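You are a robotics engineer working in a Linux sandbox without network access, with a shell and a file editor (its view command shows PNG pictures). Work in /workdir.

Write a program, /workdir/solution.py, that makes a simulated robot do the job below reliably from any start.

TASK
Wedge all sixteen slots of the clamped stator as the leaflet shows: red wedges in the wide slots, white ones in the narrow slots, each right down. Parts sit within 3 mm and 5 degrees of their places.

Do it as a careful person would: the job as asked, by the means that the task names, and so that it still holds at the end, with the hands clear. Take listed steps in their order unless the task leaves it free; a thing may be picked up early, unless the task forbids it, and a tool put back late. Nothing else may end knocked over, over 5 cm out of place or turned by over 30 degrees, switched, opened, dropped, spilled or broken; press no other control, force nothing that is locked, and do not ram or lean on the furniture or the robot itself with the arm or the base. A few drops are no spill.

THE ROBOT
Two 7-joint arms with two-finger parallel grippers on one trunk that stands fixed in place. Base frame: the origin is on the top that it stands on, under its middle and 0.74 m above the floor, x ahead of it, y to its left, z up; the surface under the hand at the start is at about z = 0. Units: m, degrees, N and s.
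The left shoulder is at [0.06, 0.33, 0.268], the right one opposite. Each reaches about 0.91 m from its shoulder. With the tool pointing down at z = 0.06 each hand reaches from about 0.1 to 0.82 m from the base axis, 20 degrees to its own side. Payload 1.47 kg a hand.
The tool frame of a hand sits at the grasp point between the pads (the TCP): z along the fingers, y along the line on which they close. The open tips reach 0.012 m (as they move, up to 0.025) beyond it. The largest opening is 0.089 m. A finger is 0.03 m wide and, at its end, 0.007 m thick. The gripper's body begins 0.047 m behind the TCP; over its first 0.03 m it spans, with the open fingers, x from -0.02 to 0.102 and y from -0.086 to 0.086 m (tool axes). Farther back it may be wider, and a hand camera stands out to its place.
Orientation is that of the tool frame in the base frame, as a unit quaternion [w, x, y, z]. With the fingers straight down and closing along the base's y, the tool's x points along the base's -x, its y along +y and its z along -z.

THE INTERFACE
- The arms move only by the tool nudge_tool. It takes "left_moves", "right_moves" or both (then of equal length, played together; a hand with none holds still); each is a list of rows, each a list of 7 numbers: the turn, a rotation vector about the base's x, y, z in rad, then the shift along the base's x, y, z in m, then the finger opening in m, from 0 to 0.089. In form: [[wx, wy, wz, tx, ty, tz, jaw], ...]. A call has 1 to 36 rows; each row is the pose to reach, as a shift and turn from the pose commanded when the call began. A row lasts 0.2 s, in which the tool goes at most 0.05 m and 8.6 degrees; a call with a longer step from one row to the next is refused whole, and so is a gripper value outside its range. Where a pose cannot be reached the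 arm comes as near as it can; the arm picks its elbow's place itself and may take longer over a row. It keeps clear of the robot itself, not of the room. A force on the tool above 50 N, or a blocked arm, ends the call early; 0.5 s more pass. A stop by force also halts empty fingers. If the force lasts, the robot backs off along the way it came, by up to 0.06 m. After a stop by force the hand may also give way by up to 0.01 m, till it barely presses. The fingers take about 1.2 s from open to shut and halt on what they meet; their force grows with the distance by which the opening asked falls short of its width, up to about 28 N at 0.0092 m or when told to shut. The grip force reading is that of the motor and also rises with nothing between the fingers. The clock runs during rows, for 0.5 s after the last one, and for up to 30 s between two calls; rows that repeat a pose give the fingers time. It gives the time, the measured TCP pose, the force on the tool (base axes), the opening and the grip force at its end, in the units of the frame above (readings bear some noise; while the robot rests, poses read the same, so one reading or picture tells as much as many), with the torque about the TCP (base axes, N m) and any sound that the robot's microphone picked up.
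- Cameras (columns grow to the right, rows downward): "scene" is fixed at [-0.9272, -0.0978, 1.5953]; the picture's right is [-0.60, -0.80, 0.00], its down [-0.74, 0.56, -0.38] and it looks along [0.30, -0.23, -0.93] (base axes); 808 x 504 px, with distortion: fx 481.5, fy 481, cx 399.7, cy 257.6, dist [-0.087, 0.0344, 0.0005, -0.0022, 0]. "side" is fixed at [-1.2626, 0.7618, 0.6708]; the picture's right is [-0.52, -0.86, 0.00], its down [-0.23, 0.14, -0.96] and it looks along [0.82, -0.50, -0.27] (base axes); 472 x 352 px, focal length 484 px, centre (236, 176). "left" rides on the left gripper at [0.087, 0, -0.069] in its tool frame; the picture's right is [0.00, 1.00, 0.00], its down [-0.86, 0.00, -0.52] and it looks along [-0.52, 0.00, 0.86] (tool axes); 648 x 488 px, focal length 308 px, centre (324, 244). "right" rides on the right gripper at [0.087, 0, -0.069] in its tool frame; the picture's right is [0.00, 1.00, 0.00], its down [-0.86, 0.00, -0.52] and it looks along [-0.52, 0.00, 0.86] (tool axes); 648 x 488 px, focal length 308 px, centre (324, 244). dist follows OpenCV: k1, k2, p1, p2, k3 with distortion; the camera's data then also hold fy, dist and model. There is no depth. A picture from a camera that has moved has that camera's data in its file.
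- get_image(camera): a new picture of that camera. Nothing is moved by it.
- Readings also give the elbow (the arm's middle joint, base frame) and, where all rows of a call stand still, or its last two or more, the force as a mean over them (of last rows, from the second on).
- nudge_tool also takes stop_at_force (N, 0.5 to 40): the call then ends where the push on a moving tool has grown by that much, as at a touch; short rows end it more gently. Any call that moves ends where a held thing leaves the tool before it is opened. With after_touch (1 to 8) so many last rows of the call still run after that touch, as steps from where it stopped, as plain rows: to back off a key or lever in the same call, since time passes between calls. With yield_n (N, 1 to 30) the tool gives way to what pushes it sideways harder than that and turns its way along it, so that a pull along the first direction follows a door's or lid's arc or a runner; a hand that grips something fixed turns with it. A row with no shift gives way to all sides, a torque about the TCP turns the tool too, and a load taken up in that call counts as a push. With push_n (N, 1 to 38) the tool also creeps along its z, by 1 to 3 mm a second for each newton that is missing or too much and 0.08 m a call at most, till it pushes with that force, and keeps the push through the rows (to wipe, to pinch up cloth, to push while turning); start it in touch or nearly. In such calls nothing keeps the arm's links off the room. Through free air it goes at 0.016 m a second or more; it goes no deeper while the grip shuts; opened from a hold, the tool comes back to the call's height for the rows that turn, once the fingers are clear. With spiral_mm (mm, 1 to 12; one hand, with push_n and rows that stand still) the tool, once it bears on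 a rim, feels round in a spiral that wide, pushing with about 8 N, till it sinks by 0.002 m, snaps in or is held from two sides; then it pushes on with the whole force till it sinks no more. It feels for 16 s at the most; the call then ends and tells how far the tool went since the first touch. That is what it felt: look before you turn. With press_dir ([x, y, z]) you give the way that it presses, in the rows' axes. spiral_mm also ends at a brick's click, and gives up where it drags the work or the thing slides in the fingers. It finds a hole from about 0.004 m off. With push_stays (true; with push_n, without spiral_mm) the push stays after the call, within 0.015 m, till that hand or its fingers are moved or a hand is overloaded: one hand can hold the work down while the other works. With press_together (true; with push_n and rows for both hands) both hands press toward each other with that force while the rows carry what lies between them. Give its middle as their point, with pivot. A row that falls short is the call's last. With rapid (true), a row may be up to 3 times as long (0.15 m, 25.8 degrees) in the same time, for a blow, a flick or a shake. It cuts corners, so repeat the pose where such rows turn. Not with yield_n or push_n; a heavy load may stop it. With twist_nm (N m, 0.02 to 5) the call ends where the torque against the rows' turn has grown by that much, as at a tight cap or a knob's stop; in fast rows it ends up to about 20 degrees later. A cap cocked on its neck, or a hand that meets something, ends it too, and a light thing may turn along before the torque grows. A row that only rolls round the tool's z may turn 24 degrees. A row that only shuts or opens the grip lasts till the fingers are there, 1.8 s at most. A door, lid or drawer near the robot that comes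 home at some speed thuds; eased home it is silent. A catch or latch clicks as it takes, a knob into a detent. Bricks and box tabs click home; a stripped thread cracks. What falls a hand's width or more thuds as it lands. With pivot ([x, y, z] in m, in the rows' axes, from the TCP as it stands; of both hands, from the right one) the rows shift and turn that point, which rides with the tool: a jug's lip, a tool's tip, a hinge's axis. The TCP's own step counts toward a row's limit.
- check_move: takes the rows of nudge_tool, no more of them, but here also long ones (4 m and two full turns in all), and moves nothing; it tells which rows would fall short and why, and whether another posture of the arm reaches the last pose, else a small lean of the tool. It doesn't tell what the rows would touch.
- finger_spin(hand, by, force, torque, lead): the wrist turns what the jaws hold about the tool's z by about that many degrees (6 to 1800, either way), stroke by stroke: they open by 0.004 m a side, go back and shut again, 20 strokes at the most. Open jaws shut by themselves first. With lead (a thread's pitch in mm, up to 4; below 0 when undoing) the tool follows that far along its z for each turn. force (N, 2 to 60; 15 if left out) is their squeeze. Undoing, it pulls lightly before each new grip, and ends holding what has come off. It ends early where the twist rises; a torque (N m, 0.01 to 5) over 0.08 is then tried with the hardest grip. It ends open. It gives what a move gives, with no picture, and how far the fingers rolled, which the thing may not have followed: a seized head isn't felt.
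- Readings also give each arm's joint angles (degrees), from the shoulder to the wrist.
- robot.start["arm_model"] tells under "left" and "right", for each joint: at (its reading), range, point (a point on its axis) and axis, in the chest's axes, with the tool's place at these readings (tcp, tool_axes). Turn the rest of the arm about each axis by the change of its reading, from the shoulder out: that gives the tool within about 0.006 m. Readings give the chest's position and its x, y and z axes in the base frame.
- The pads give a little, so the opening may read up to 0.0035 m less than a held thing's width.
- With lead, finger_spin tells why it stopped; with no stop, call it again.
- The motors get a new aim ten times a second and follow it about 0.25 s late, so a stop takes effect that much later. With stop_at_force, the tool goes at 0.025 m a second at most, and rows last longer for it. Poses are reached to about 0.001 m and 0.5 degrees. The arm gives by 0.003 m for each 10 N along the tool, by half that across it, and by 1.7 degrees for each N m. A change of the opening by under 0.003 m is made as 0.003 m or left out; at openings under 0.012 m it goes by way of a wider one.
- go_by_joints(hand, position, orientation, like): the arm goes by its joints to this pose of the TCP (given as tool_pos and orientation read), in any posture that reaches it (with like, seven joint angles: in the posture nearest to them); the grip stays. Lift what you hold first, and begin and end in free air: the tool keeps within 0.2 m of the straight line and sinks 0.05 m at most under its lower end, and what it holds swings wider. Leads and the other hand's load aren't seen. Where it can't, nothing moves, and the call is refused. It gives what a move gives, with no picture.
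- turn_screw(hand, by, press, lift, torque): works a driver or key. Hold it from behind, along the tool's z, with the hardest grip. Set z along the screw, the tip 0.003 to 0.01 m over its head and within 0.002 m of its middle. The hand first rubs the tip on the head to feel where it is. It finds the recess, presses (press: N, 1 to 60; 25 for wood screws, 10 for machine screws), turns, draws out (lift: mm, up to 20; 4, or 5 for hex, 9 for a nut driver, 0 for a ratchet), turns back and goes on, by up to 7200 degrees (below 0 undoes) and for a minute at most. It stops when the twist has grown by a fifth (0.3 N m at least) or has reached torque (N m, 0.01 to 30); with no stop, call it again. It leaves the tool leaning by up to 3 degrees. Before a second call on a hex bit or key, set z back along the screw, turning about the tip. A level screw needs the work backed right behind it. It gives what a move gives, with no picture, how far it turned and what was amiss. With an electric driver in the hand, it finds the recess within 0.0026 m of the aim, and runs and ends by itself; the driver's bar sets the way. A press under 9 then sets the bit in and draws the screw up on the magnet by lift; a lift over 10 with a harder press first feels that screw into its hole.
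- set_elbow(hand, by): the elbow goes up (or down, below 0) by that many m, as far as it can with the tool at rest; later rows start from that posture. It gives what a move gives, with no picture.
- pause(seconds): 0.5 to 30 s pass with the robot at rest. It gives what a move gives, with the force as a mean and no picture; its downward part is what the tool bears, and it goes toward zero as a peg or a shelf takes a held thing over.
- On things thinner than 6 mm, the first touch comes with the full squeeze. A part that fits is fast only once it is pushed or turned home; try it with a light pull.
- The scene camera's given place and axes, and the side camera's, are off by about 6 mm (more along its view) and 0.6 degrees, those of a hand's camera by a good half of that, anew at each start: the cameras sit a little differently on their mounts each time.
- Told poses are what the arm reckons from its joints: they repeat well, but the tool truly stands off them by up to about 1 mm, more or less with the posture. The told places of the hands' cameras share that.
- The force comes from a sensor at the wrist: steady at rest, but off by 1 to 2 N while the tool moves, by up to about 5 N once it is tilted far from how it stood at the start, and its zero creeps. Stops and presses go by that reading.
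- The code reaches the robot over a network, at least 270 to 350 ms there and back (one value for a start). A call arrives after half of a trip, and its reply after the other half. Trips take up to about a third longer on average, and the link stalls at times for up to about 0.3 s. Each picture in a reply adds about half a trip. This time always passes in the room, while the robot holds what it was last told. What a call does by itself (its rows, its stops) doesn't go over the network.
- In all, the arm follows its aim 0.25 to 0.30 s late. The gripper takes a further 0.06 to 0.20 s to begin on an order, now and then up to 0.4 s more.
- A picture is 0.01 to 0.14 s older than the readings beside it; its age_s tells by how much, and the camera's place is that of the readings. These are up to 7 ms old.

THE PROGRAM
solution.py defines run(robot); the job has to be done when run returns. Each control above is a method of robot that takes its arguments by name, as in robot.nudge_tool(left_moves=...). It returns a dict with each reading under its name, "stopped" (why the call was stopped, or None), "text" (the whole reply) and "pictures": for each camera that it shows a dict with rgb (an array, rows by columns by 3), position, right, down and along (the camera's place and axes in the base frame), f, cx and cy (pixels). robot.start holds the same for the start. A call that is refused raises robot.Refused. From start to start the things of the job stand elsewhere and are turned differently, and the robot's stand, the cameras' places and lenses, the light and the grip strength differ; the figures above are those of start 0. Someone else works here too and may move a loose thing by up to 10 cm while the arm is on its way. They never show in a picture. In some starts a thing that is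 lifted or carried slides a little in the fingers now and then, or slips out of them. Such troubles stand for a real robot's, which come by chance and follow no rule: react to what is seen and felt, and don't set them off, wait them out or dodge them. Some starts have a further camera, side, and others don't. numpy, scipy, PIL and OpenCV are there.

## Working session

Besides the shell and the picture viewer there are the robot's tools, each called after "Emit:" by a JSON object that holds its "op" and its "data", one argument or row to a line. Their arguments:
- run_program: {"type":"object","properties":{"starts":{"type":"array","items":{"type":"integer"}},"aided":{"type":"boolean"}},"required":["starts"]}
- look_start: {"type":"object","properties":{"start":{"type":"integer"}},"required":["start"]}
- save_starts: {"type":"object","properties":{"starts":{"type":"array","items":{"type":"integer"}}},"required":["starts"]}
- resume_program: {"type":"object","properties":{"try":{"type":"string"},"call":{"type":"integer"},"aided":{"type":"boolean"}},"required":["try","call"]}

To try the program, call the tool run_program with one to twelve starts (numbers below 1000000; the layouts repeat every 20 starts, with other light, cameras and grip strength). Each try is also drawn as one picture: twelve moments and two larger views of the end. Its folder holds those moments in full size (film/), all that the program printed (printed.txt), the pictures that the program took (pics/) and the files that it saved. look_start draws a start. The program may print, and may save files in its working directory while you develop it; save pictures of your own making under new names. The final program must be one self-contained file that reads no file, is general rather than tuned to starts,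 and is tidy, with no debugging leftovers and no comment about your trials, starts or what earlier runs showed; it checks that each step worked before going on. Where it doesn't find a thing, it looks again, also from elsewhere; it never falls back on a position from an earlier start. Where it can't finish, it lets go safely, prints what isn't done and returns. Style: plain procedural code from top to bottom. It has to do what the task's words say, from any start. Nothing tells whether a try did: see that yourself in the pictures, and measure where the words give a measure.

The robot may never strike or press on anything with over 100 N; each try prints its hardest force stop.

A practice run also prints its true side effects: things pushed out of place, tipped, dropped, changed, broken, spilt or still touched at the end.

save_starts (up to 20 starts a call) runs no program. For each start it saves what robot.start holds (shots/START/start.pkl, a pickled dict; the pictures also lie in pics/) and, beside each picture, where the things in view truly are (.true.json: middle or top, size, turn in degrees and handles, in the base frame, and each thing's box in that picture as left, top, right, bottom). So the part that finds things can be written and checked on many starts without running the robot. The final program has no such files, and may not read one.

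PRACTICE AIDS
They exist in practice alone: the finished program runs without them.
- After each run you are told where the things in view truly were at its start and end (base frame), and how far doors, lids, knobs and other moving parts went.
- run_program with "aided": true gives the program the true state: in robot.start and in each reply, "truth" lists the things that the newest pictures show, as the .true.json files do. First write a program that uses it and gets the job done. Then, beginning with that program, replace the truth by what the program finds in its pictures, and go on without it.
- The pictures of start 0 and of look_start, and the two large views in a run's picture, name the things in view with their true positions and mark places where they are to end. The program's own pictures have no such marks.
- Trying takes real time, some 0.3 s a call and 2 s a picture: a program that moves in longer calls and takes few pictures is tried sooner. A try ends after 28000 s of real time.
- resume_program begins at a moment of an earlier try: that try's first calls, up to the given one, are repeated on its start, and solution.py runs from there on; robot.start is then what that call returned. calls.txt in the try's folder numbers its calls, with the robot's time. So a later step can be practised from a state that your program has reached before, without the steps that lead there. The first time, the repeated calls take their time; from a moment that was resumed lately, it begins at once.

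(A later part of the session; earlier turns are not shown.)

Emit:
{"op": "run_program", "data": {
  "starts": [23,31,40,41,42,46,47,48,49,52,53,55],
  "aided": true
}}

```text
start 23: the program ran to its end; ended at 3818 s after 1449 calls; force stops 1, the hardest at 55 N; side effects: none; picture: runs/023_start23/film.png
truly, at the start (base frame, m): narrow wedge middle [0.243, -0.187, 0.026], turned -109.0 degrees; wide wedge middle [0.266, 0.124, 0.026], turned -89.0 degrees; wide wedge middle [0.267, 0.086, 0.026], turned -89.0 degrees; narrow wedge middle [0.277, -0.199, 0.026], turned -109.0 degrees; narrow wedge middle [0.264, -0.235, 0.026], turned -109.0 degrees; wide wedge middle [0.302, 0.125, 0.026], turned -89.0 degrees; wide wedge middle [0.303, 0.087, 0.026], turned -89.0 degrees; narrow wedge middle [0.311, -0.211, 0.026], turned -109.0 degrees; narrow wedge middle [0.298, -0.247, 0.026], turned -109.0 degrees; stator leaflet middle [0.572, -0.011, 0.133], turned -82.0 degrees; narrow wedge block middle [0.253, -0.211, 0.009], turned -109.0 degrees; wide wedge block middle [0.248, 0.104, 0.009], turned -89.0 degrees; spinner nut middle [0.302, 0.272, 0.012], turned -90.0 degrees; small thumb nut middle [0.245, 0.287, 0.007], turned -90.0 degrees; drive collar middle [0.298, 0.33, 0.005], turned -90.0 degrees
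truly, at the end (base frame, m): wide wedge middle [0.362, -0.047, 0.052], turned -99.0 degrees; wide wedge middle [0.318, -0.076, 0.052], turned -11.0 degrees; narrow wedge middle [0.304, -0.071, 0.052], turned -35.0 degrees; narrow wedge middle [0.356, -0.061, 0.052], turned 56.0 degrees; wide wedge middle [0.332, -0.076, 0.052], turned 11.0 degrees; wide wedge middle [0.288, -0.032, 0.052], turned -101.0 degrees; narrow wedge middle [0.282, -0.089, 0.02], turned 24.0 degrees; narrow wedge middle [0.346, -0.071, 0.052], turned -146.0 degrees; wide wedge middle [0.289, -0.047, 0.052], turned -79.0 degrees; wide wedge middle [0.332, -0.003, 0.052], turned -11.0 degrees; narrow wedge middle [0.346, -0.009, 0.052], turned -32.0 degrees; narrow wedge middle [0.294, -0.061, 0.052], turned -57.0 degrees; wide wedge middle [0.318, -0.003, 0.052], turned -169.0 degrees; wide wedge middle [0.362, -0.033, 0.052], turned -79.0 degrees; narrow wedge middle [0.356, -0.019, 0.052], turned -56.0 degrees; narrow wedge middle [0.304, -0.009, 0.052], turned -146.0 degrees
All eight red wedges are in and down.
Not done: 1 of the white wedges.

start 31: the program ran to its end; ended at 1195 s after 438 calls; force stops 0; side effects: none; picture: runs/023_start31/film.png
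truly, at the start (base frame, m): wide wedge middle [0.139, 0.24, 0.026], turned -71.0 degrees; wide wedge middle [0.151, 0.204, 0.026], turned -71.0 degrees; narrow wedge middle [0.215, -0.118, 0.026], turned -101.0 degrees; wide wedge middle [0.173, 0.251, 0.026], turned -71.0 degrees; wide wedge middle [0.185, 0.215, 0.026], turned -71.0 degrees; narrow wedge middle [0.258, -0.088, 0.026], turned -101.0 degrees; narrow wedge middle [0.25, -0.125, 0.026], turned -101.0 degrees; wide wedge middle [0.207, 0.263, 0.026], turned -71.0 degrees; wide wedge middle [0.22, 0.227, 0.026], turned -71.0 degrees; narrow wedge middle [0.293, -0.095, 0.026], turned -101.0 degrees; narrow wedge middle [0.285, -0.132, 0.026], turned -101.0 degrees; wide wedge middle [0.241, 0.275, 0.026], turned -71.0 degrees; wide wedge middle [0.254, 0.239, 0.026], turned -71.0 degrees; narrow wedge middle [0.328, -0.102, 0.026], turned -101.0 degrees; narrow wedge middle [0.321, -0.139, 0.026], turned -101.0 degrees; stator leaflet middle [0.525, 0.002, 0.133], turned -85.0 degrees
truly, at the end (base frame, m): wide wedge middle [0.318, 0.097, 0.052], turned -169.0 degrees; wide wedge middle [0.332, 0.023, 0.052], turned -169.0 degrees; narrow wedge middle [0.346, 0.029, 0.052], turned -148.0 degrees; narrow wedge middle [0.294, 0.081, 0.052], turned -125.0 degrees; wide wedge middle [0.362, 0.053, 0.052], turned 79.0 degrees; wide wedge middle [0.288, 0.053, 0.052], turned -79.0 degrees; narrow wedge middle [0.294, 0.039, 0.052], turned -56.0 degrees; narrow wedge middle [0.356, 0.039, 0.052], turned -125.0 degrees; wide wedge middle [0.318, 0.023, 0.052], turned -10.0 degrees; wide wedge middle [0.288, 0.067, 0.052], turned 79.0 degrees; narrow wedge middle [0.346, 0.091, 0.052], turned -34.0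 degrees; narrow wedge middle [0.304, 0.029, 0.052], turned -34.0 degrees; wide wedge middle [0.332, 0.097, 0.052], turned -11.0 degrees; wide wedge middle [0.361, 0.067, 0.052], turned -79.0 degrees; narrow wedge middle [0.356, 0.081, 0.052], turned -59.0 degrees; narrow wedge middle [0.304, 0.091, 0.052], turned -146.0 degrees
All eight red wedges are in and down.
All eight white wedges are in and down.

start 40: the program ran to its end; ended at 3255 s after 1233 calls; force stops 0; side effects: none; picture: runs/023_start40/film.png
truly, at the start (base frame, m): wide wedge middle [0.187, 0.115, 0.026], turned -94.0 degrees; wide wedge middle [0.226, 0.15, 0.026], turned -94.0 degrees; wide wedge middle [0.261, 0.147, 0.026], turned -94.0 degrees; narrow wedge middle [0.308, -0.256, 0.026], turned -112.0 degrees; stator leaflet middle [0.541, -0.116, 0.133], turned -86.0 degrees; wide wedge block middle [0.242, 0.13, 0.009], turned -94.0 degrees; narrow wedge block middle [0.25, -0.253, 0.009], turned -112.0 degrees; fan impeller middle [0.352, 0.315, 0.011], turned -90.0 degrees
truly, at the end (base frame, m): wide wedge middle [0.311, -0.098, 0.052], turned -101.0 degrees; wide wedge middle [0.268, -0.127, 0.052], turned -11.0 degrees; narrow wedge middle [0.254, -0.121, 0.052], turned -34.0 degrees; narrow wedge middle [0.306, -0.111, 0.052], turned 57.0 degrees; wide wedge middle [0.283, -0.126, 0.052], turned 11.0 degrees; wide wedge middle [0.238, -0.098, 0.052], turned -79.0 degrees; narrow wedge middle [0.244, -0.069, 0.052], turned 56.0 degrees; narrow wedge middle [0.296, -0.121, 0.052], turned -147.0 degrees; wide wedge middle [0.238, -0.083, 0.052], turned -102.0 degrees; wide wedge middle [0.268, -0.053, 0.052], turned 11.0 degrees; narrow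 wedge middle [0.254, -0.059, 0.052], turned -146.0 degrees; narrow wedge middle [0.244, -0.111, 0.052], turned -56.0 degrees; wide wedge middle [0.282, -0.053, 0.052], turned -11.0 degrees; wide wedge middle [0.312, -0.083, 0.052], turned -80.0 degrees; narrow wedge middle [0.306, -0.069, 0.052], turned -56.0 degrees; narrow wedge middle [0.296, -0.059, 0.052], turned -35.0 degrees
All eight red wedges are in and down.
All eight white wedges are in and down.

start 41: the program ran to its end; ended at 1306 s after 487 calls; force stops 0; side effects: none; picture: runs/023_start41/film.png
truly, at the start (base frame, m): wide wedge middle [0.257, 0.187, 0.026], turned -109.0 degrees; wide wedge middle [0.291, 0.176, 0.026], turned -109.0 degrees; wide wedge middle [0.279, 0.14, 0.026], turned -109.0 degrees; wide wedge middle [0.325, 0.164, 0.026], turned -109.0 degrees; wide wedge middle [0.313, 0.128, 0.026], turned -109.0 degrees; wide wedge middle [0.359, 0.153, 0.026], turned -109.0 degrees; wide wedge middle [0.347, 0.117, 0.026], turned -109.0 degrees; narrow wedge middle [0.272, -0.249, 0.026], turned -127.0 degrees; stator leaflet middle [0.462, -0.157, 0.133], turned -89.0 degrees; wide wedge block middle [0.302, 0.152, 0.009], turned -109.0 degrees; narrow wedge block middle [0.217, -0.232, 0.009], turned -127.0 degrees; spinner nut middle [0.252, 0.272, 0.012], turned -90.0 degrees; fan impeller middle [0.352, 0.365, 0.011], turned -90.0 degrees; drive collar middle [0.248, 0.33, 0.005], turned -90.0 degrees; motor rotor middle [0.225, 0.405, 0.065], turned -90.0 degrees
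truly, at the end (base frame, m): wide wedge middle [0.268, -0.003, 0.052], turned 11.0 degrees; wide wedge middle [0.312, -0.047, 0.052], turned -101.0 degrees; narrow wedge middle [0.255, -0.071, 0.052], turned 146.0 degrees; narrow wedge middle [0.244, -0.019, 0.052], turned 57.0 degrees; wide wedge middle [0.282, -0.076, 0.052], turned 11.0 degrees; wide wedge middle [0.268, -0.077, 0.052], turned -11.0 degrees; narrow wedge middle [0.254, -0.009, 0.052], turned 35.0 degrees; narrow wedge middle [0.306, -0.061, 0.052], turned 54.0 degrees; wide wedge middle [0.238, -0.047, 0.052], turned -78.0 degrees; wide wedge middle [0.238, -0.033, 0.052], turned -101.0 degrees; narrow wedge middle [0.296, -0.009, 0.052], turned -35.0 degrees; narrow wedge middle [0.296, -0.071, 0.052], turned 34.0 degrees; wide wedge middle [0.282, -0.003, 0.052], turned -11.0 degrees; wide wedge middle [0.312, -0.033, 0.052], turned -79.0 degrees; narrow wedge middle [0.306, -0.019, 0.052], turned -56.0 degrees; narrow wedge middle [0.244, -0.06, 0.052], turned 124.0 degrees
All eight red wedges are in and down.
All eight white wedges are in and down.

start 42: the program ran to its end; ended at 1585 s after 583 calls; force stops 0; side effects: none; picture: runs/023_start42/film.png
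truly, at the start (base frame, m): wide wedge middle [0.266, 0.155, 0.026], turned -117.0 degrees; wide wedge middle [0.249, 0.121, 0.026], turned -117.0 degrees; narrow wedge middle [0.245, -0.201, 0.026], turned -83.0 degrees; narrow wedge middle [0.25, -0.239, 0.026], turned -83.0 degrees; stator leaflet middle [0.509, -0.143, 0.133], turned -88.0 degrees; narrow wedge block middle [0.194, -0.227, 0.009], turned -83.0 degrees; wide wedge block middle [0.209, 0.162, 0.009], turned -117.0 degrees; spinner nut middle [0.252, 0.272, 0.012], turned -90.0 degrees
truly, at the end (base frame, m): wide wedge middle [0.312, -0.047, 0.052], turned -102.0 degrees; wide wedge middle [0.283, -0.076, 0.052], turned 12.0 degrees; narrow wedge middle [0.306, -0.06, 0.052], turned -124.0 degrees; narrow wedge middle [0.244, -0.019, 0.052], turned -124.0 degrees; wide wedge middle [0.268, -0.077, 0.052], turned -11.0 degrees; wide wedge middle [0.238, -0.047, 0.052], turned -79.0 degrees; narrow wedge middle [0.254, -0.071, 0.052], turned -34.0 degrees; narrow wedge middle [0.296, -0.071, 0.052], turned -146.0 degrees; wide wedge middle [0.239, -0.033, 0.052], turned -101.0 degrees; wide wedge middle [0.268, -0.003, 0.052], turned 12.0 degrees; narrow wedge middle [0.254, -0.009, 0.052], turned -146.0 degrees; narrow wedge middle [0.244, -0.061, 0.052], turned -56.0 degrees; wide wedge middle [0.282, -0.003, 0.052], turned -11.0 degrees; wide wedge middle [0.312, -0.032, 0.052], turned -79.0 degrees; narrow wedge middle [0.306, -0.019, 0.052], turned -56.0 degrees; narrow wedge middle [0.296, -0.009, 0.052], turned -32.0 degrees
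All eight red wedges are in and down.
All eight white wedges are in and down.

start 46: the program ran to its end; ended at 2012 s after 747 calls; force stops 0; side effects: none; picture: runs/023_start46/film.png
truly, at the start (base frame, m): wide wedge middle [0.261, 0.22, 0.026], turned -99.0 degrees; wide wedge middle [0.256, 0.182, 0.026], turned -99.0 degrees; wide wedge middle [0.297, 0.215, 0.026], turned -99.0 degrees; wide wedge middle [0.291, 0.177, 0.026], turned -99.0 degrees; wide wedge middle [0.332, 0.209, 0.026], turned -99.0 degrees; wide wedge middle [0.327, 0.172, 0.026], turned -99.0 degrees; wide wedge middle [0.368, 0.204, 0.026], turned -99.0 degrees; wide wedge middle [0.362, 0.166, 0.026], turned -99.0 degrees; narrow wedge middle [0.269, -0.115, 0.026], turned -99.0 degrees; narrow wedge middle [0.263, -0.153, 0.026], turned -99.0 degrees; wide wedge block middle [0.312, 0.193, 0.009], turned -99.0 degrees; stator leaflet middle [0.553, 0.013, 0.133], turned -82.0 degrees; spinner nut middle [0.302, 0.322, 0.012], turned -90.0 degrees; fan impeller middle [0.402, 0.415, 0.011], turned -90.0 degrees; drive collar middle [0.298, 0.38, 0.005], turned -90.0 degrees; small thumb nut middle [0.245, 0.337, 0.007], turned -90.0 degrees
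truly, at the end (base frame, m): wide wedge middle [0.362, 0.003, 0.052], turned -102.0 degrees; wide wedge middle [0.318, 0.047, 0.052], turned 11.0 degrees; narrow wedge middle [0.294, -0.011, 0.052], turned -56.0 degrees; narrow wedge middle [0.356, -0.011, 0.052], turned -122.0 degrees; wide wedge middle [0.318, -0.027, 0.052], turned -11.0 degrees; wide wedge middle [0.332, -0.027, 0.052], turned 11.0 degrees; narrow wedge middle [0.294, 0.031, 0.052], turned 56.0 degrees; narrow wedge middle [0.346, -0.021, 0.052], turned -146.0 degrees; wide wedge middle [0.288, 0.002, 0.052], turned -79.0 degrees; wide wedge middle [0.288, 0.017, 0.052], turned -101.0 degrees; narrow wedge middle [0.346, 0.041, 0.052], turned -34.0 degrees; narrow wedge middle [0.304, -0.021, 0.052], turned 147.0 degrees; wide wedge middle [0.332, 0.047, 0.052], turned -10.0 degrees; wide wedge middle [0.362, 0.017, 0.052], turned -79.0 degrees; narrow wedge middle [0.356, 0.031, 0.052], turned -56.0 degrees; narrow wedge middle [0.304, 0.041, 0.052], turned -144.0 degrees
All eight red wedges are in and down.
All eight white wedges are in and down.

start 47: the program ran to its end; ended at 2993 s after 1169 calls; force stops 0; side effects: none; picture: runs/023_start47/film.png
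truly, at the start (base frame, m): wide wedge middle [0.229, 0.226, 0.026], turned -78.0 degrees; wide wedge middle [0.237, 0.189, 0.026], turned -78.0 degrees; narrow wedge middle [0.157, -0.122, 0.026], turned -98.0 degrees; narrow wedge middle [0.152, -0.16, 0.026], turned -98.0 degrees; wide wedge middle [0.264, 0.233, 0.026], turned -78.0 degrees; wide wedge middle [0.272, 0.196, 0.026], turned -78.0 degrees; narrow wedge middle [0.193, -0.128, 0.026], turned -98.0 degrees; narrow wedge middle [0.187, -0.165, 0.026], turned -98.0 degrees; wide wedge middle [0.3, 0.24, 0.026], turned -78.0 degrees; wide wedge middle [0.307, 0.203, 0.026], turned -78.0 degrees; narrow wedge middle [0.229, -0.133, 0.026], turned -98.0 degrees; narrow wedge middle [0.223, -0.171, 0.026], turned -98.0 degrees; wide wedge middle [0.335, 0.247, 0.026], turned -78.0 degrees; wide wedge middle [0.343, 0.21, 0.026], turned -78.0 degrees; narrow wedge middle [0.264, -0.138, 0.026], turned -98.0 degrees; narrow wedge middle [0.259, -0.176, 0.026], turned -98.0 degrees
truly, at the end (base frame, m): wide wedge middle [0.362, 0.003, 0.052], turned -101.0 degrees; wide wedge middle [0.332, -0.026, 0.052], turned 11.0 degrees; narrow wedge middle [0.304, -0.021, 0.052], turned -33.0 degrees; narrow wedge middle [0.294, 0.031, 0.052], turned 56.0 degrees; wide wedge middle [0.318, -0.027, 0.052], turned -12.0 degrees; wide wedge middle [0.318, 0.047, 0.052], turned 12.0 degrees; narrow wedge middle [0.294, -0.011, 0.052], turned -56.0 degrees; narrow wedge middle [0.356, -0.01, 0.052], turned -123.0 degrees; wide wedge middle [0.288, 0.018, 0.052], turned -102.0 degrees; wide wedge middle [0.295, 0.153, 0.002], turned -78.0 degrees; narrow wedge middle [0.346, 0.041, 0.052], turned -36.0 degrees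; narrow wedge middle [0.346, -0.021, 0.052], turned -146.0 degrees; wide wedge middle [0.332, 0.047, 0.052], turned -12.0 degrees; wide wedge middle [0.362, 0.017, 0.052], turned -79.0 degrees; narrow wedge middle [0.356, 0.031, 0.052], turned -58.0 degrees; narrow wedge middle [0.304, 0.041, 0.052], turned -146.0 degrees
Not done: 1 of the red wedges.
All eight white wedges are in and down.

start 48: the program ran to its end; ended at 1442 s after 536 calls; force stops 0; side effects: none; picture: runs/023_start48/film.png
truly, at the start (base frame, m): narrow wedge middle [0.233, -0.189, 0.026], turned -66.0 degrees; narrow wedge middle [0.248, -0.224, 0.026], turned -66.0 degrees; wide wedge middle [0.23, 0.163, 0.026], turned -83.0 degrees; narrow wedge middle [0.266, -0.175, 0.026], turned -66.0 degrees; narrow wedge middle [0.281, -0.209, 0.026], turned -66.0 degrees; wide wedge middle [0.261, 0.205, 0.026], turned -83.0 degrees; wide wedge middle [0.266, 0.168, 0.026], turned -83.0 degrees; narrow wedge middle [0.299, -0.16, 0.026], turned -66.0 degrees; narrow wedge middle [0.314, -0.195, 0.026], turned -66.0 degrees; wide wedge middle [0.296, 0.21, 0.026], turned -83.0 degrees; wide wedge middle [0.301, 0.172, 0.026], turned -83.0 degrees; narrow wedge middle [0.332, -0.145, 0.026], turned -66.0 degrees; narrow wedge middle [0.347, -0.18, 0.026], turned -66.0 degrees; stator leaflet middle [0.546, 0.065, 0.133], turned -86.0 degrees; wide wedge block middle [0.245, 0.184, 0.009], turned -83.0 degrees; spinner nut middle [0.302, 0.322, 0.012], turned -90.0 degrees
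truly, at the end (base frame, m): wide wedge middle [0.318, 0.047, 0.052], turned 11.0 degrees; wide wedge middle [0.333, -0.027, 0.052], turned 11.0 degrees; narrow wedge middle [0.356, -0.011, 0.052], turned -124.0 degrees; narrow wedge middle [0.294, 0.031, 0.052], turned -124.0 degrees; wide wedge middle [0.362, 0.003, 0.052], turned -101.0 degrees; wide wedge middle [0.288, 0.003, 0.052], turned -77.0 degrees; narrow wedge middle [0.304, -0.021, 0.052], turned -33.0 degrees; narrow wedge middle [0.346, -0.021, 0.052], turned -147.0 degrees; wide wedge middle [0.318, -0.026, 0.052], turned -11.0 degrees; wide wedge middle [0.288, 0.018, 0.052], turned 79.0 degrees; narrow wedge middle [0.304, 0.041, 0.052], turned -146.0 degrees; narrow wedge middle [0.294, -0.011, 0.052], turned -58.0 degrees; wide wedge middle [0.332, 0.047, 0.052], turned -11.0 degrees; wide wedge middle [0.362, 0.017, 0.052], turned -79.0 degrees; narrow wedge middle [0.356, 0.031, 0.052], turned -57.0 degrees; narrow wedge middle [0.346, 0.041, 0.052], turned -31.0 degrees
All eight red wedges are in and down.
All eight white wedges are in and down.

start 49: the program ran to its end; ended at 3448 s after 1328 calls; force stops 0; side effects: none; picture: runs/023_start49/film.png
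truly, at the start (base frame, m): narrow wedge middle [0.269, -0.225, 0.026], turned -71.0 degrees; narrow wedge middle [0.282, -0.261, 0.026], turned -71.0 degrees; narrow wedge middle [0.303, -0.214, 0.026], turned -71.0 degrees; narrow wedge middle [0.316, -0.25, 0.026], turned -71.0 degrees; narrow wedge middle [0.337, -0.202, 0.026], turned -71.0 degrees; narrow wedge middle [0.35, -0.238, 0.026], turned -71.0 degrees; narrow wedge middle [0.371, -0.19, 0.026], turned -71.0 degrees; narrow wedge middle [0.384, -0.226, 0.026], turned -71.0 degrees; stator leaflet middle [0.532, 0.036, 0.133], turned -95.0 degrees; narrow wedge block middle [0.327, -0.226, 0.009], turned -71.0 degrees; wide wedge block middle [0.18, 0.126, 0.009], turned -126.0 degrees; spinner nut middle [0.302, 0.272, 0.012], turned -90.0 degrees; small thumb nut middle [0.245, 0.287, 0.007], turned -90.0 degrees; drive collar middle [0.298, 0.33, 0.005], turned -90.0 degrees; fan impeller middle [0.402, 0.365, 0.011], turned -90.0 degrees; small thumb nut middle [0.245, 0.335, 0.007], turned -90.0 degrees
truly, at the end (base frame, m): wide wedge middle [0.362, -0.047, 0.052], turned -101.0 degrees; wide wedge middle [0.332, -0.076, 0.052], turned 11.0 degrees; narrow wedge middle [0.346, -0.071, 0.052], turned -146.0 degrees; narrow wedge middle [0.356, -0.061, 0.052], turned -124.0 degrees; wide wedge middle [0.318, -0.003, 0.052], turned -168.0 degrees; wide wedge middle [0.288, -0.047, 0.052], turned -79.0 degrees; narrow wedge middle [0.294, -0.061, 0.052], turned -56.0 degrees; narrow wedge middle [0.304, -0.071, 0.052], turned -31.0 degrees; wide wedge middle [0.288, -0.033, 0.052], turned -101.0 degrees; wide wedge middle [0.18, 0.127, 0.022], turned 21.0 degrees; narrow wedge middle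 [0.304, -0.009, 0.052], turned -146.0 degrees; narrow wedge middle [0.294, -0.019, 0.052], turned 53.0 degrees; wide wedge middle [0.332, -0.003, 0.052], turned -11.0 degrees; wide wedge middle [0.362, -0.033, 0.052], turned -79.0 degrees; narrow wedge middle [0.356, -0.019, 0.052], turned -56.0 degrees; narrow wedge middle [0.346, -0.009, 0.052], turned -35.0 degrees
Not done: 1 of the red wedges.
All eight white wedges are in and down.

start 52: the program ran to its end; ended at 1195 s after 464 calls; force stops 0; side effects: none; picture: runs/023_start52/film.png
truly, at the start (base frame, m): wide wedge middle [0.274, 0.219, 0.026], turned -76.0 degrees; wide wedge middle [0.284, 0.182, 0.026], turned -76.0 degrees; wide wedge middle [0.309, 0.227, 0.026], turned -76.0 degrees; wide wedge middle [0.319, 0.19, 0.026], turned -76.0 degrees; narrow wedge middle [0.243, -0.162, 0.026], turned -85.0 degrees; wide wedge middle [0.344, 0.236, 0.026], turned -76.0 degrees; wide wedge middle [0.353, 0.199, 0.026], turned -76.0 degrees; narrow wedge middle [0.279, -0.159, 0.026], turned -85.0 degrees; wide wedge middle [0.379, 0.245, 0.026], turned -76.0 degrees; wide wedge middle [0.388, 0.208, 0.026], turned -76.0 degrees; narrow wedge middle [0.315, -0.155, 0.026], turned -85.0 degrees; narrow wedge middle [0.319, -0.193, 0.026], turned -85.0 degrees; stator leaflet middle [0.558, 0.016, 0.133], turned -97.0 degrees; narrow wedge block middle [0.263, -0.179, 0.009], turned -85.0 degrees; wide wedge block middle [0.331, 0.213, 0.009], turned -76.0 degrees; spinner nut middle [0.302, 0.322, 0.012], turned -90.0 degrees
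truly, at the end (base frame, m): wide wedge middle [0.318, 0.047, 0.052], turned 11.0 degrees; wide wedge middle [0.362, 0.003, 0.052], turned -101.0 degrees; narrow wedge middle [0.356, -0.01, 0.052], turned -124.0 degrees; narrow wedge middle [0.294, 0.031, 0.052], turned -124.0 degrees; wide wedge middle [0.332, -0.026, 0.052], turned 11.0 degrees; wide wedge middle [0.318, -0.027, 0.052], turned -11.0 degrees; narrow wedge middle [0.304, -0.021, 0.052], turned -33.0 degrees; narrow wedge middle [0.346, -0.021, 0.052], turned -146.0 degrees; wide wedge middle [0.288, 0.003, 0.052], turned -79.0 degrees; wide wedge middle [0.288, 0.017, 0.052], turned -101.0 degrees; narrow wedge middle [0.304, 0.041, 0.052], turned -146.0 degrees; narrow wedge middle [0.294, -0.011, 0.052], turned -57.0 degrees; wide wedge middle [0.332, 0.047, 0.052], turned -12.0 degrees; wide wedge middle [0.362, 0.017, 0.052], turned -79.0 degrees; narrow wedge middle [0.356, 0.031, 0.052], turned -56.0 degrees; narrow wedge middle [0.346, 0.041, 0.052], turned -34.0 degrees
All eight red wedges are in and down.
All eight white wedges are in and down.

start 53: the program ran to its end; ended at 1239 s after 475 calls; force stops 0; side effects: none; picture: runs/023_start53/film.png
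truly, at the start (base frame, m): wide wedge middle [0.261, 0.222, 0.026], turned -71.0 degrees; wide wedge middle [0.273, 0.186, 0.026], turned -71.0 degrees; narrow wedge middle [0.244, -0.216, 0.026], turned -65.0 degrees; wide wedge middle [0.295, 0.234, 0.026], turned -71.0 degrees; wide wedge middle [0.307, 0.198, 0.026], turned -71.0 degrees; narrow wedge middle [0.26, -0.166, 0.026], turned -65.0 degrees; narrow wedge middle [0.277, -0.2, 0.026], turned -65.0 degrees; wide wedge middle [0.329, 0.245, 0.026], turned -71.0 degrees; wide wedge middle [0.341, 0.209, 0.026], turned -71.0 degrees; narrow wedge middle [0.293, -0.151, 0.026], turned -65.0 degrees; narrow wedge middle [0.309, -0.185, 0.026], turned -65.0 degrees; wide wedge middle [0.363, 0.257, 0.026], turned -71.0 degrees; wide wedge middle [0.375, 0.221, 0.026], turned -71.0 degrees; narrow wedge middle [0.326, -0.135, 0.026], turned -65.0 degrees; narrow wedge middle [0.342, -0.17, 0.026], turned -65.0 degrees; wide wedge block middle [0.318, 0.221, 0.009], turned -71.0 degrees
truly, at the end (base frame, m): wide wedge middle [0.317, 0.047, 0.052], turned 11.0 degrees; wide wedge middle [0.332, -0.026, 0.052], turned 11.0 degrees; narrow wedge middle [0.356, -0.011, 0.052], turned -122.0 degrees; narrow wedge middle [0.294, 0.031, 0.052], turned -124.0 degrees; wide wedge middle [0.362, 0.003, 0.052], turned -102.0 degrees; wide wedge middle [0.318, -0.027, 0.052], turned -11.0 degrees; narrow wedge middle [0.304, -0.021, 0.052], turned -34.0 degrees; narrow wedge middle [0.346, -0.021, 0.052], turned -146.0 degrees; wide wedge middle [0.288, 0.003, 0.052], turned -79.0 degrees; wide wedge middle [0.288, 0.017, 0.052], turned 78.0 degrees; narrow wedge middle [0.304, 0.041, 0.052], turned -146.0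 degrees; narrow wedge middle [0.294, -0.011, 0.052], turned 123.0 degrees; wide wedge middle [0.332, 0.047, 0.052], turned -11.0 degrees; wide wedge middle [0.362, 0.017, 0.052], turned -79.0 degrees; narrow wedge middle [0.356, 0.031, 0.052], turned -56.0 degrees; narrow wedge middle [0.346, 0.041, 0.052], turned -35.0 degrees
All eight red wedges are in and down.
All eight white wedges are in and down.

start 55: the program ran to its end; ended at 2524 s after 961 calls; force stops 0; side effects: none; picture: runs/023_start55/film.png
truly, at the start (base frame, m): wide wedge middle [0.297, 0.238, 0.026], turned -74.0 degrees; wide wedge middle [0.307, 0.202, 0.026], turned -74.0 degrees; wide wedge middle [0.331, 0.248, 0.026], turned -74.0 degrees; wide wedge middle [0.342, 0.212, 0.026], turned -74.0 degrees; wide wedge middle [0.366, 0.258, 0.026], turned -74.0 degrees; wide wedge middle [0.377, 0.222, 0.026], turned -74.0 degrees; narrow wedge middle [0.266, -0.124, 0.026], turned -106.0 degrees; narrow wedge middle [0.255, -0.16, 0.026], turned -106.0 degrees; wide wedge middle [0.401, 0.268, 0.026], turned -74.0 degrees; wide wedge middle [0.411, 0.232, 0.026], turned -74.0 degrees; narrow wedge middle [0.3, -0.134, 0.026], turned -106.0 degrees; narrow wedge middle [0.29, -0.17, 0.026], turned -106.0 degrees; wide wedge block middle [0.354, 0.235, 0.009], turned -74.0 degrees; stator leaflet middle [0.562, 0.114, 0.133], turned -86.0 degrees; spinner nut middle [0.302, 0.372, 0.012], turned -90.0 degrees; narrow wedge block middle [0.243, -0.137, 0.009], turned -106.0 degrees
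truly, at the end (base frame, m): wide wedge middle [0.362, 0.053, 0.052], turned -102.0 degrees; wide wedge middle [0.332, 0.024, 0.052], turned 11.0 degrees; narrow wedge middle [0.304, 0.029, 0.052], turned -34.0 degrees; narrow wedge middle [0.294, 0.081, 0.052], turned -122.0 degrees; wide wedge middle [0.318, 0.024, 0.052], turned -11.0 degrees; wide wedge middle [0.288, 0.053, 0.052], turned -79.0 degrees; narrow wedge middle [0.294, 0.039, 0.052], turned -54.0 degrees; narrow wedge middle [0.356, 0.039, 0.052], turned -123.0 degrees; wide wedge middle [0.288, 0.067, 0.052], turned -101.0 degrees; wide wedge middle [0.318, 0.097, 0.052], turned -169.0 degrees; narrow wedge middle [0.346, 0.091, 0.052], turned -35.0 degrees; narrow wedge middle [0.346, 0.029, 0.052], turned -146.0 degrees; wide wedge middle [0.332, 0.097, 0.052], turned -11.0 degrees; wide wedge middle [0.362, 0.067, 0.052], turned -80.0 degrees; narrow wedge middle [0.356, 0.081, 0.052], turned -56.0 degrees; narrow wedge middle [0.304, 0.091, 0.052], turned -145.0 degrees
All eight red wedges are in and down.
All eight white wedges are in and down.
```

```bash
cd /workdir && sed -i 's/find_stray ->/XXfind_strays ->/' story && ./story 023_start49 | head -70
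```

```text
DROP red 1.0 [ 0.3176 -0.0023 0.16 ]
 truth [('wide', [0.312, -0.026, 0.03], 133.0, 90)]
 plan 0 [] offset []
 plan 0 [] offset []
 plan 0 [] offset []
 plan 2 [(([ 0.3215, -0.0436, 3.8704]), (0.0139), (0.0209))] offset [([0., 0.])]
 plan 0 [] offset []
 plan 2 [(([ 0.3288, -0.0363, 3.8704]), (0.0139), (0.0209))] offset [([0., 0.])]
 plan_drag -> (([ 0.316 , -0.0341, 2.0944]), (0.0273), ([ 0.01 , -0.0173, 0. ]))
137 343.3 nudge r drag<make_room [0.3164, -0.0343, 0.059] F [0.5, 0.0, 1.3] w 0.0 : touch
138 344.6 nudge r drag<make_room [0.3165, -0.0342, 0.0589] F [0.1, -0.6, 2.9] w 0.0 
139 347.3 nudge r drag<make_room [0.3271, -0.0523, 0.0587] F [0.1, 1.2, 2.9] w 0.0 
140 348.9 nudge r drag<make_room [0.3269, -0.0534, 0.1601] F [0.4, 0.2, -0.1] w 0.0 
 truth [('wide', [0.324, -0.043, 0.03], 126.0, 90)]
 plan 2 [(([ 0.3237, -0.0424, -2.3954]), (0.0140), (0.0209))] offset [([0., 0.])]
193 484.6 nudge r pick_up [0.3237, -0.0421, 0.0514] F [0.7, 0.1, 1.1] w 0.014 : touch
196 491.0 nudge r pick_up [0.3235, -0.0425, 0.1601] F [0.8, 0.1, 0.3] w 0.0028 
 lay_down -> None
 truth [('wide', [0.326, 0.1, 0.004], -146.0, 90)]
 plan 62 [(([ 0.3168, 0.1165, -1.0389]), (0.0180), (-0.0048))] offset [([ 0.018, -0. ])]
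221 559.2 nudge r pick_up [0.3168, 0.1169, 0.0254] F [0.6, -0.2, 0.9] w 0.0176 : touch
224 566.1 nudge r pick_up [0.3165, 0.1167, 0.1605] F [0.8, -0.2, 0.2] w 0.0028 
 lay_down -> None
 truth [('wide', [0.325, 0.1, 0.004], -148.0, 90)]
 plan 67 [(([ 0.3155, 0.1166, -1.0353]), (0.0180), (-0.005))] offset [([ 0.018, -0. ])]
249 632.4 nudge r pick_up [0.3158, 0.1167, 0.0254] F [0.5, -0.6, 1.6] w 0.0176 : touch
252 639.5 nudge r pick_up [0.3152, 0.1167, 0.16] F [0.5, 0.2, 0.2] w 0.0028 
 lay_down -> None
 truth [('wide', [0.326, 0.101, 0.004], 16.0, 90)]
283 723.5 nudge r travel<insert_wedge<insert_wedge [0.2438, 0.0445, 0.1598] F [0.3, 0.2, 0.4] w 0.0 : the held thing left the tool
 truth [('wide', [0.262, 0.114, 0.002], -145.0, 90), ('wide', [0.326, 0.101, 0.004], 16.0, 90)]
 plan 36 [(([0.2775, 0.0927, 5.34 ]), (0.0180), (-0.005))] offset [([-0.028, -0. ])]
337 866.9 nudge r pick_up [0.2772, 0.0925, 0.0256] F [-0.1, -0.1, 1.5] w 0.0176 : touch
340 873.7 nudge r pick_up [0.2773, 0.0925, 0.1603] F [0.0, 0.3, 0.3] w 0.0084 
 lay_down -> None
 truth [('wide', [0.18, 0.127, 0.02], -150.0, 90), ('wide', [0.326, 0.101, 0.004], 16.0, 90)]
 plan 150 [(([ 0.1702, 0.1434, -1.041 ]), (0.0180), (0.0129))] offset [([0.018, 0. ])]
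365 938.6 nudge r pick_up [0.1705, 0.1437, 0.0435] F [0.2, 0.1, 1.2] w 0.0176 : touch
368 945.3 nudge r pick_up [0.1709, 0.143, 0.1599] F [0.5, 0.5, 0.2] w 0.0084 
371 953.4 nudge r travel<hand_over [0.3399, -0.0003, 0.2798] F [0.2, 0.4, 0.4] w 0.0 : the held thing left the tool
 hand_over -> None
 truth [('wide', [0.393, 0.125, 0.002], -110.0, 90), ('wide', [0.326, 0.101, 0.004], 16.0, 90)]
 plan 88 [(([ 0.376 , 0.1324, -0.343 ]), (0.0180), (-0.005))] offset [([0.018, 0. ])]
391 1008.4 nudge r pick_up [0.3756, 0.1328, 0.0254] F [0.1, 0.2, 1.2] w 0.018 : touch
394 1015.0 nudge r pick_up [0.3755, 0.1321, 0.1605] F [0.2, 0.5, 0.2] w 0.0084 
 hand_over -> None
 truth [('wide', [0.326, 0.101, 0.004], 16.0, 90)]
 plan 68 [(([ 0.3162, 0.1172, -1.0446]), (0.0180), (-0.005))] offset [([ 0.018, -0. ])]
444 1154.8 nudge r pick_up [0.3171, 0.1174, 0.0254] F [-0.1, 0.2, 1.0] w 0.018 : touch
447 1161.7 nudge r pick_up [0.3166, 0.1174, 0.1603] F [-0.1, 0.4, 0.4] w 0.0028 
 lay_down -> None
 truth [('wide', [0.18, 0.126, 0.022], -1.0, 90)]
 plan 150 [(([ 0.1705, 0.1429, -1.0676]), (0.0180), (0.0132))] offset [([0.018, 0. ])]
472 1228.2 nudge r pick_up [0.1705, 0.1431, 0.0434] F [-0.3, -0.2, 1.8] w 0.0176 : touch
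475 1234.6 nudge r pick_up [0.1706, 0.1434, 0.1602] F [-0.2, 0.2, 0.6] w 0.0028 
 lay_down -> None
 truth [('wide', [0.182, 0.128, 0.022], -142.0, 90)]
 plan 150 [(([ 0.1724, 0.1444, -1.052 ]), (0.0180), (0.0129))] offset [([ 0.018, -0. ])]
500 1301.4 nudge r pick_up [0.1725, 0.1445, 0.0433] F [-0.1, -0.1, 1.3] w 0.0184 : touch
503 1308.1 nudge r pick_up [0.1721, 0.1446, 0.1601] F [-0.3, 0.5, 0.5] w 0.0028 
 lay_down -> None
 truth [('wide', [0.18, 0.128, 0.022], 16.0, 90)]
 plan 150 [(([0.1709, 0.1443, 5.2261]), (0.0180), (0.0129))] offset [([ 0.018, -0. ])]
528 1374.3 nudge r pick_up [0.1705, 0.1446, 0.0437] F [-0.4, -0.3, 1.5] w 0.0176 : touch
531 1380.8 nudge r pick_up [0.1704, 0.1441, 0.1596] F [-0.2, 0.1, 0.3] w 0.0028 
 lay_down -> None
 truth [('wide', [0.181, 0.129, 0.022], 24.0, 90)]
 plan 150 [(([ 0.1713, 0.145 , -1.0611]), (0.0180), (0.0129))] offset [([0.018, 0. ])]
556 1447.3 nudge r pick_up [0.1717, 0.1447, 0.0435] F [-0.2, 0.4, 1.2] w 0.018 : touch
559 1454.2 nudge r pick_up [0.1714, 0.1445, 0.16] F [-0.3, 0.3, 0.5] w 0.0028 
```

```bash
cd /workdir && ./story 023_start47 | head -50; echo; ./story 023_start23 | awk '/DROP white/{c=1} c' | head -60
```

```text
DROP red 0.88 [0.3176 0.0658 0.16 ]
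 truth [('wide', [0.28, 0.173, 0.002], -83.0, 90)]
 plan 2 [(([ 0.3078, 0.1584, -1.1281]), (0.0191), (-0.005))] offset [([-0.024 , -0.0178])]
109 256.3 nudge r pick_up [0.3081, 0.1581, 0.0236] F [-0.3, -0.1, 0.8] w 0.0191 : touch
112 263.0 nudge r pick_up [0.3091, 0.1583, 0.16] F [0.2, -0.1, 0.1] w 0.0 
 truth [('wide', [0.276, 0.173, 0.002], -80.0, 90)]
 plan 3 [(([0.2767, 0.1609, 4.9434]), (0.0553), (0.0043))] offset [([-0.012, 0. ])]
164 399.3 nudge r pick_up [0.2764, 0.1607, 0.0261] F [0.4, 0.3, 0.0] w 0.0547 
167 406.6 nudge r pick_up [0.277, 0.1608, 0.1601] F [0.3, -0.2, 0.0] w 0.0 
 truth [('wide', [0.28, 0.175, 0.002], -80.0, 90)]
 plan 1 [(([ 0.3093, 0.1616, -1.0884]), (0.0140), (-0.005))] offset [([-0.024 , -0.0179])]
219 541.5 nudge r pick_up [0.309, 0.1614, 0.0238] F [-0.2, 0.3, 1.1] w 0.014 : touch
222 548.4 nudge r pick_up [0.3091, 0.1611, 0.1602] F [-0.1, 0.3, 0.0] w 0.0 
 truth [('wide', [0.275, 0.175, 0.002], -79.0, 90)]
 plan 3 [(([ 0.2789, 0.1618, -1.4089]), (0.0558), (0.0029))] offset [([-0.012, 0. ])]
274 682.2 nudge r pick_up [0.279, 0.1618, 0.0246] F [0.3, 0.0, -0.1] w 0.0559 
277 688.5 nudge r pick_up [0.2792, 0.1617, 0.035] F [0.2, 0.2, -0.3] w 0.0559 
278 691.5 nudge r pick_up [0.279, 0.161, 0.16] F [0.2, 0.4, -0.5] w 0.0559 
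 truth [('wide', [0.294, 0.178, 0.002], -79.0, 90)]
294 730.7 nudge r travel<insert_wedge<insert_wedge [0.278, 0.1575, 0.1601] F [0.4, 0.1, -0.5] w 0.0 : the held thing left the tool
 truth [('wide', [0.166, 0.176, 0.002], -13.0, 90), ('wide', [0.294, 0.178, 0.002], -79.0, 90)]
 plan 138 [(([0.1704, 0.1931, 4.4718]), (0.0180), (-0.005))] offset [([0.018, 0. ])]
357 897.0 nudge r pick_up [0.1698, 0.1928, 0.0435] F [0.4, -0.1, -0.2] w 0.0085 
358 899.6 nudge r pick_up [0.1694, 0.1924, 0.1602] F [0.4, 0.1, -0.1] w 0.0085 
 hand_over -> None
 truth [('wide', [0.294, 0.178, 0.002], -79.0, 90)]
 plan 0 [] offset []
 plan 3 [(([ 0.3079, 0.1661, -1.4203]), (0.0544), (0.0068))] offset [([-0.012, 0. ])]
 plan 4 [(([ 0.3429, 0.1652, -1.0713]), (0.0178), (-0.005))] offset [([-0.024 , -0.0174])]
 plan 6 [(([ 0.3279, 0.1661, -1.4203]), (0.0584), (0.0068))] offset [([-0.012, 0. ])]
 plan 12 [(([ 0.3379, 0.1661, -1.4203]), (0.0584), (0.0068))] offset [([-0.012, 0. ])]
 plan 15 [(([ 0.3479, 0.1661, -1.4203]), (0.0584), (0.0068))] offset [([-0.012, 0. ])]
 plan 0 [] offset []
 plan 0 [] offset []
 plan 0 [] offset []
 plan 3 [(([ 0.2892, 0.1611, -1.4203]), (0.0544), (0.0068))] offset [([-0.012, 0. ])]
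 plan 6 [(([ 0.2805, 0.1561, -1.4203]), (0.0584), (0.0068))] offset [([-0.012, 0. ])]
 plan 6 [(([ 0.2719, 0.1511, -1.4203]), (0.0584), (0.0068))] offset [([-0.012, 0. ])]
 plan 24 [(([ 0.2632, 0.1461, -1.4203]), (0.0584), (0.0068))] offset [([-0.012, 0. ])]
 plan 54 [(([0.235 , 0.1502, 0.1505]), (0.0180), (0.0068))] offset [([ 0.018, -0. ])]
 plan 6 [(([ 0.2929, 0.1574, -1.4203]), (0.0584), (0.0068))] offset [([-0.012, 0. ])]
 plan 34 [(([ 0.2879, 0.1487, -1.4203]), (0.0584), (0.0068))] offset [([-0.012, 0. ])]
 plan 58 [(([0.2633, 0.1492, 0.1505]), (0.0180), (0.0068))] offset [([ 0.018, -0. ])]
 plan 67 [(([0.2583, 0.1406, 0.1505]), (0.0180), (0.0068))] offset [([ 0.018, -0. ])]
 plan 65 [(([0.2533, 0.1319, 0.1505]), (0.0180), (0.0068))] offset [([ 0.018, -0. ])]
 plan 6 [(([ 0.2979, 0.1561, -1.4203]), (0.0584), (0.0068))] offset [([-0.012, 0. ])]
 plan 45 [(([0.2783, 0.1552, 0.1505]), (0.0180), (0.0068))] offset [([ 0.018, -0. ])]
 plan 55 [(([0.2783, 0.1452, 0.1505]), (0.0180), (0.0068))] offset [([ 0.018, -0. ])]
 plan 59 [(([0.2783, 0.1352, 0.1505]), (0.0180), (0.0068))] offset [([ 0.018, -0. ])]
 plan 13 [(([ 0.2943, 0.1398, -1.4203]), (0.0584), (0.0068))] offset [([ 0.012, -0. ])]

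DROP white 0.61 [ 0.273 -0.085 0.16 ]
 truth [('narr', [0.269, -0.079, 0.02], 13.0, 90), ('wide', [0.318, -0.003, 0.052], -169.0, 180)]
 plan 12 [(([ 0.2605, -0.0925, 3.7744]), (0.0521), (0.0129))] offset [([-0.012 , -0.0042])]
635 1603.7 nudge l pick_up [0.2609, -0.0925, 0.0444] F [-1.6, 1.5, 0.7] w 0.0517 : touch
638 1609.5 nudge l pick_up [0.26, -0.0923, 0.055] F [-0.9, 0.8, -0.6] w 0.0517 
639 1612.2 nudge l pick_up [0.2598, -0.0923, 0.1606] F [-1.1, 0.9, -0.6] w 0.0517 
 truth [('narr', [0.266, -0.076, 0.02], 13.0, 90), ('wide', [0.318, -0.003, 0.052], -169.0, 180)]
 plan 12 [(([ 0.2577, -0.087 , 3.7334]), (0.0524), (0.0129))] offset [([-0.012 , -0.0042])]
662 1671.7 nudge l pick_up [0.2583, -0.0868, 0.0525] F [-1.0, 1.0, -0.5] w 0.0 : the held thing left the tool
663 1673.8 nudge l pick_up [0.2583, -0.0868, 0.0527] F [-1.0, 1.2, -0.8] w 0.0528 
 truth [('narr', [0.269, -0.073, 0.02], 6.0, 90), ('wide', [0.318, -0.003, 0.052], -169.0, 180)]
 plan 4 [(([ 0.2629, -0.1039, 4.0424]), (0.0234), (0.0129))] offset [([-0.024 , -0.0151])]
718 1822.6 nudge l pick_up [0.2632, -0.104, 0.0469] F [-1.1, 1.0, -1.0] w 0.0 
719 1824.8 nudge l pick_up [0.2627, -0.1036, 0.0674] F [-1.1, 1.3, -0.9] w 0.0 
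 plan 6 [(([ 0.2627, -0.1041, 4.0374]), (0.0233), (0.0129))] offset [([-0.024 , -0.0149])]
773 1970.0 nudge l pick_up [0.2627, -0.1038, 0.0469] F [-1.4, 0.6, -1.0] w 0.0 
774 1972.3 nudge l pick_up [0.263, -0.1039, 0.0664] F [-1.3, 0.7, -1.2] w 0.0 
DROP in slot True
 plan 6 [(([ 0.2627, -0.1041, 4.0403]), (0.0234), (0.0129))] offset [([-0.024, -0.015])]
 plan 4 [(([ 0.2494, -0.0707, 3.4295]), (0.0548), (0.0238))] offset [([-0.012, -0. ])]
 plan 4 [(([ 0.2444, -0.0621, 3.4295]), (0.0588), (0.0238))] offset [([-0.012, -0. ])]
 plan 12 [(([ 0.2394, -0.0534, 3.4295]), (0.0588), (0.0238))] offset [([-0.012, -0. ])]
 plan 19 [(([ 0.2344, -0.0447, 3.4295]), (0.0588), (0.0238))] offset [([-0.012, 0. ])]
 plan 8 [(([ 0.2292, -0.0284, 3.0804]), (0.0508), (0.011))] offset [([-0.012 , 0.0035])]
 plan 12 [(([ 0.2458, -0.0744, 3.4295]), (0.0588), (0.0238))] offset [([-0.012, -0. ])]
 plan 24 [(([ 0.2486, -0.066 , 6.5711]), (0.0588), (0.0238))] offset [([0., 0.])]
 plan 9 [(([ 0.2282, -0.0567, 3.0804]), (0.0508), (0.011))] offset [([-0.012 , 0.0035])]
 plan 20 [(([ 0.2198, -0.0594, 3.4295]), (0.0588), (0.0069))] offset [([-0.012, -0. ])]
 plan 37 [(([ 0.2226, -0.051 , 6.5711]), (0.0588), (0.0058))] offset [([0., 0.])]
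 plan 12 [(([ 0.2444, -0.0794, 3.4295]), (0.0588), (0.0238))] offset [([-0.012, -0. ])]
 plan 2 [(([ 0.2279, -0.0541, 2.8186]), (0.0194), (0.011))] offset [([-0.024, 0.015])]
 plan 12 [(([ 0.2242, -0.0717, 3.0804]), (0.0508), (0.0069))] offset [([-0.012 , 0.0035])]
 plan 27 [(([ 0.2144, -0.0794, 3.4295]), (0.0588), (0.0069))] offset [([-0.012, -0. ])]
 plan 47 [(([ 0.2159, -0.076 , 6.5711]), (0.0588), (0.0058))] offset [([0., 0.])]
 plan 16 [(([ 0.2458, -0.0844, 3.4295]), (0.0588), (0.0238))] offset [([-0.012, -0. ])]
 plan 38 [(([ 0.2486, -0.086 , 6.5711]), (0.0588), (0.0238))] offset [([0., 0.])]
 plan 8 [(([ 0.2282, -0.0867, 3.0804]), (0.0508), (0.011))] offset [([-0.012 , 0.0035])]
 plan 18 [(([ 0.2198, -0.0994, 3.4295]), (0.0588), (0.0069))] offset [([-0.012, -0. ])]
 plan 43 [(([ 0.2254, -0.1132, 1.5096]), (0.0252), (0.0009))] offset [([0.012 , 0.0035])]
 plan 16 [(([ 0.2494, -0.088 , 3.4295]), (0.0588), (0.0238))] offset [([-0.012, -0. ])]
 plan 26 [(([ 0.2444, -0.0967, 3.4295]), (0.0588), (0.0238))] offset [([-0.012, -0. ])]
 plan 65 [(([ 0.2509, -0.102 , 1.8587]), (0.0160), (0.0250))] offset [([0., 0.])]
 plan 2 [(([ 0.2279, -0.0888, 2.8186]), (0.0194), (0.011))] offset [([-0.024, 0.015])]
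 plan 16 [(([ 0.2409, -0.1193, 6.5711]), (0.0588), (0.0058))] offset [([0., 0.])]
 plan 10 [(([ 0.2584, -0.096 , 3.7785]), (0.0508), (0.0210))] offset [([-0.012 , -0.0035])]
 plan 15 [(([ 0.2584, -0.106 , 3.7785]), (0.0508), (0.0210))] offset [([-0.012 , -0.0035])]
 plan 29 [(([ 0.2687, -0.1182, 1.5096]), (0.0252), (0.0200))] offset [([0.012 , 0.0035])]
 plan 46 [(([ 0.271 , -0.1332, 1.8587]), (0.0160), (0.0180))] offset [([ 0.018, -0. ])]
 plan 70 [(([ 0.2659, -0.126 , 1.8587]), (0.0160), (0.0180))] offset [([0., 0.])]
 plan_drag -> (([ 0.2642, -0.0979, 0.7854]), (0.0218), ([-0. , -0.05, 0. ]))
878 2269.6 nudge l drag<make_room [0.2644, -0.0988, 0.0452] F [-1.0, 1.0, -0.1] w 0.0 : touch
879 2270.9 nudge l drag<make_room [0.2645, -0.0988, 0.0451] F [-1.3, 1.6, 1.5] w 0.0 
880 2273.0 nudge l drag<make_room [0.2648, -0.1107, 0.0453] F [-1.6, 2.5, 2.3] w 0.0 : touch
881 2274.7 nudge l drag<make_room [0.2642, -0.1113, 0.158] F [-1.3, 1.2, -1.4] w 0.0 
 truth [('narr', [0.269, -0.084, 0.02], 6.0, 90), ('wide', [0.318, -0.003, 0.052], -169.0, 180)]
 plan 14 [(([ 0.2602, -0.0981, 3.7076]), (0.0519), (0.0130))] offset [([-0.012 , -0.0042])]
934 2421.8 nudge l pick_up [0.26, -0.0983, 0.0449] F [-1.6, 1.7, 2.8] w 0.0 
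935 2423.1 nudge l pick_up [0.2602, -0.0984, 0.0543] F [-0.8, 0.9, -1.2] w 0.0 : the held thing left the tool
 truth [('narr', [0.271, -0.087, 0.02], 6.0, 90), ('wide', [0.318, -0.003, 0.052], -169.0, 180)]
 plan 16 [(([ 0.2619, -0.1016, 3.712 ]), (0.0518), (0.0137))] offset [([-0.012 , -0.0042])]
```

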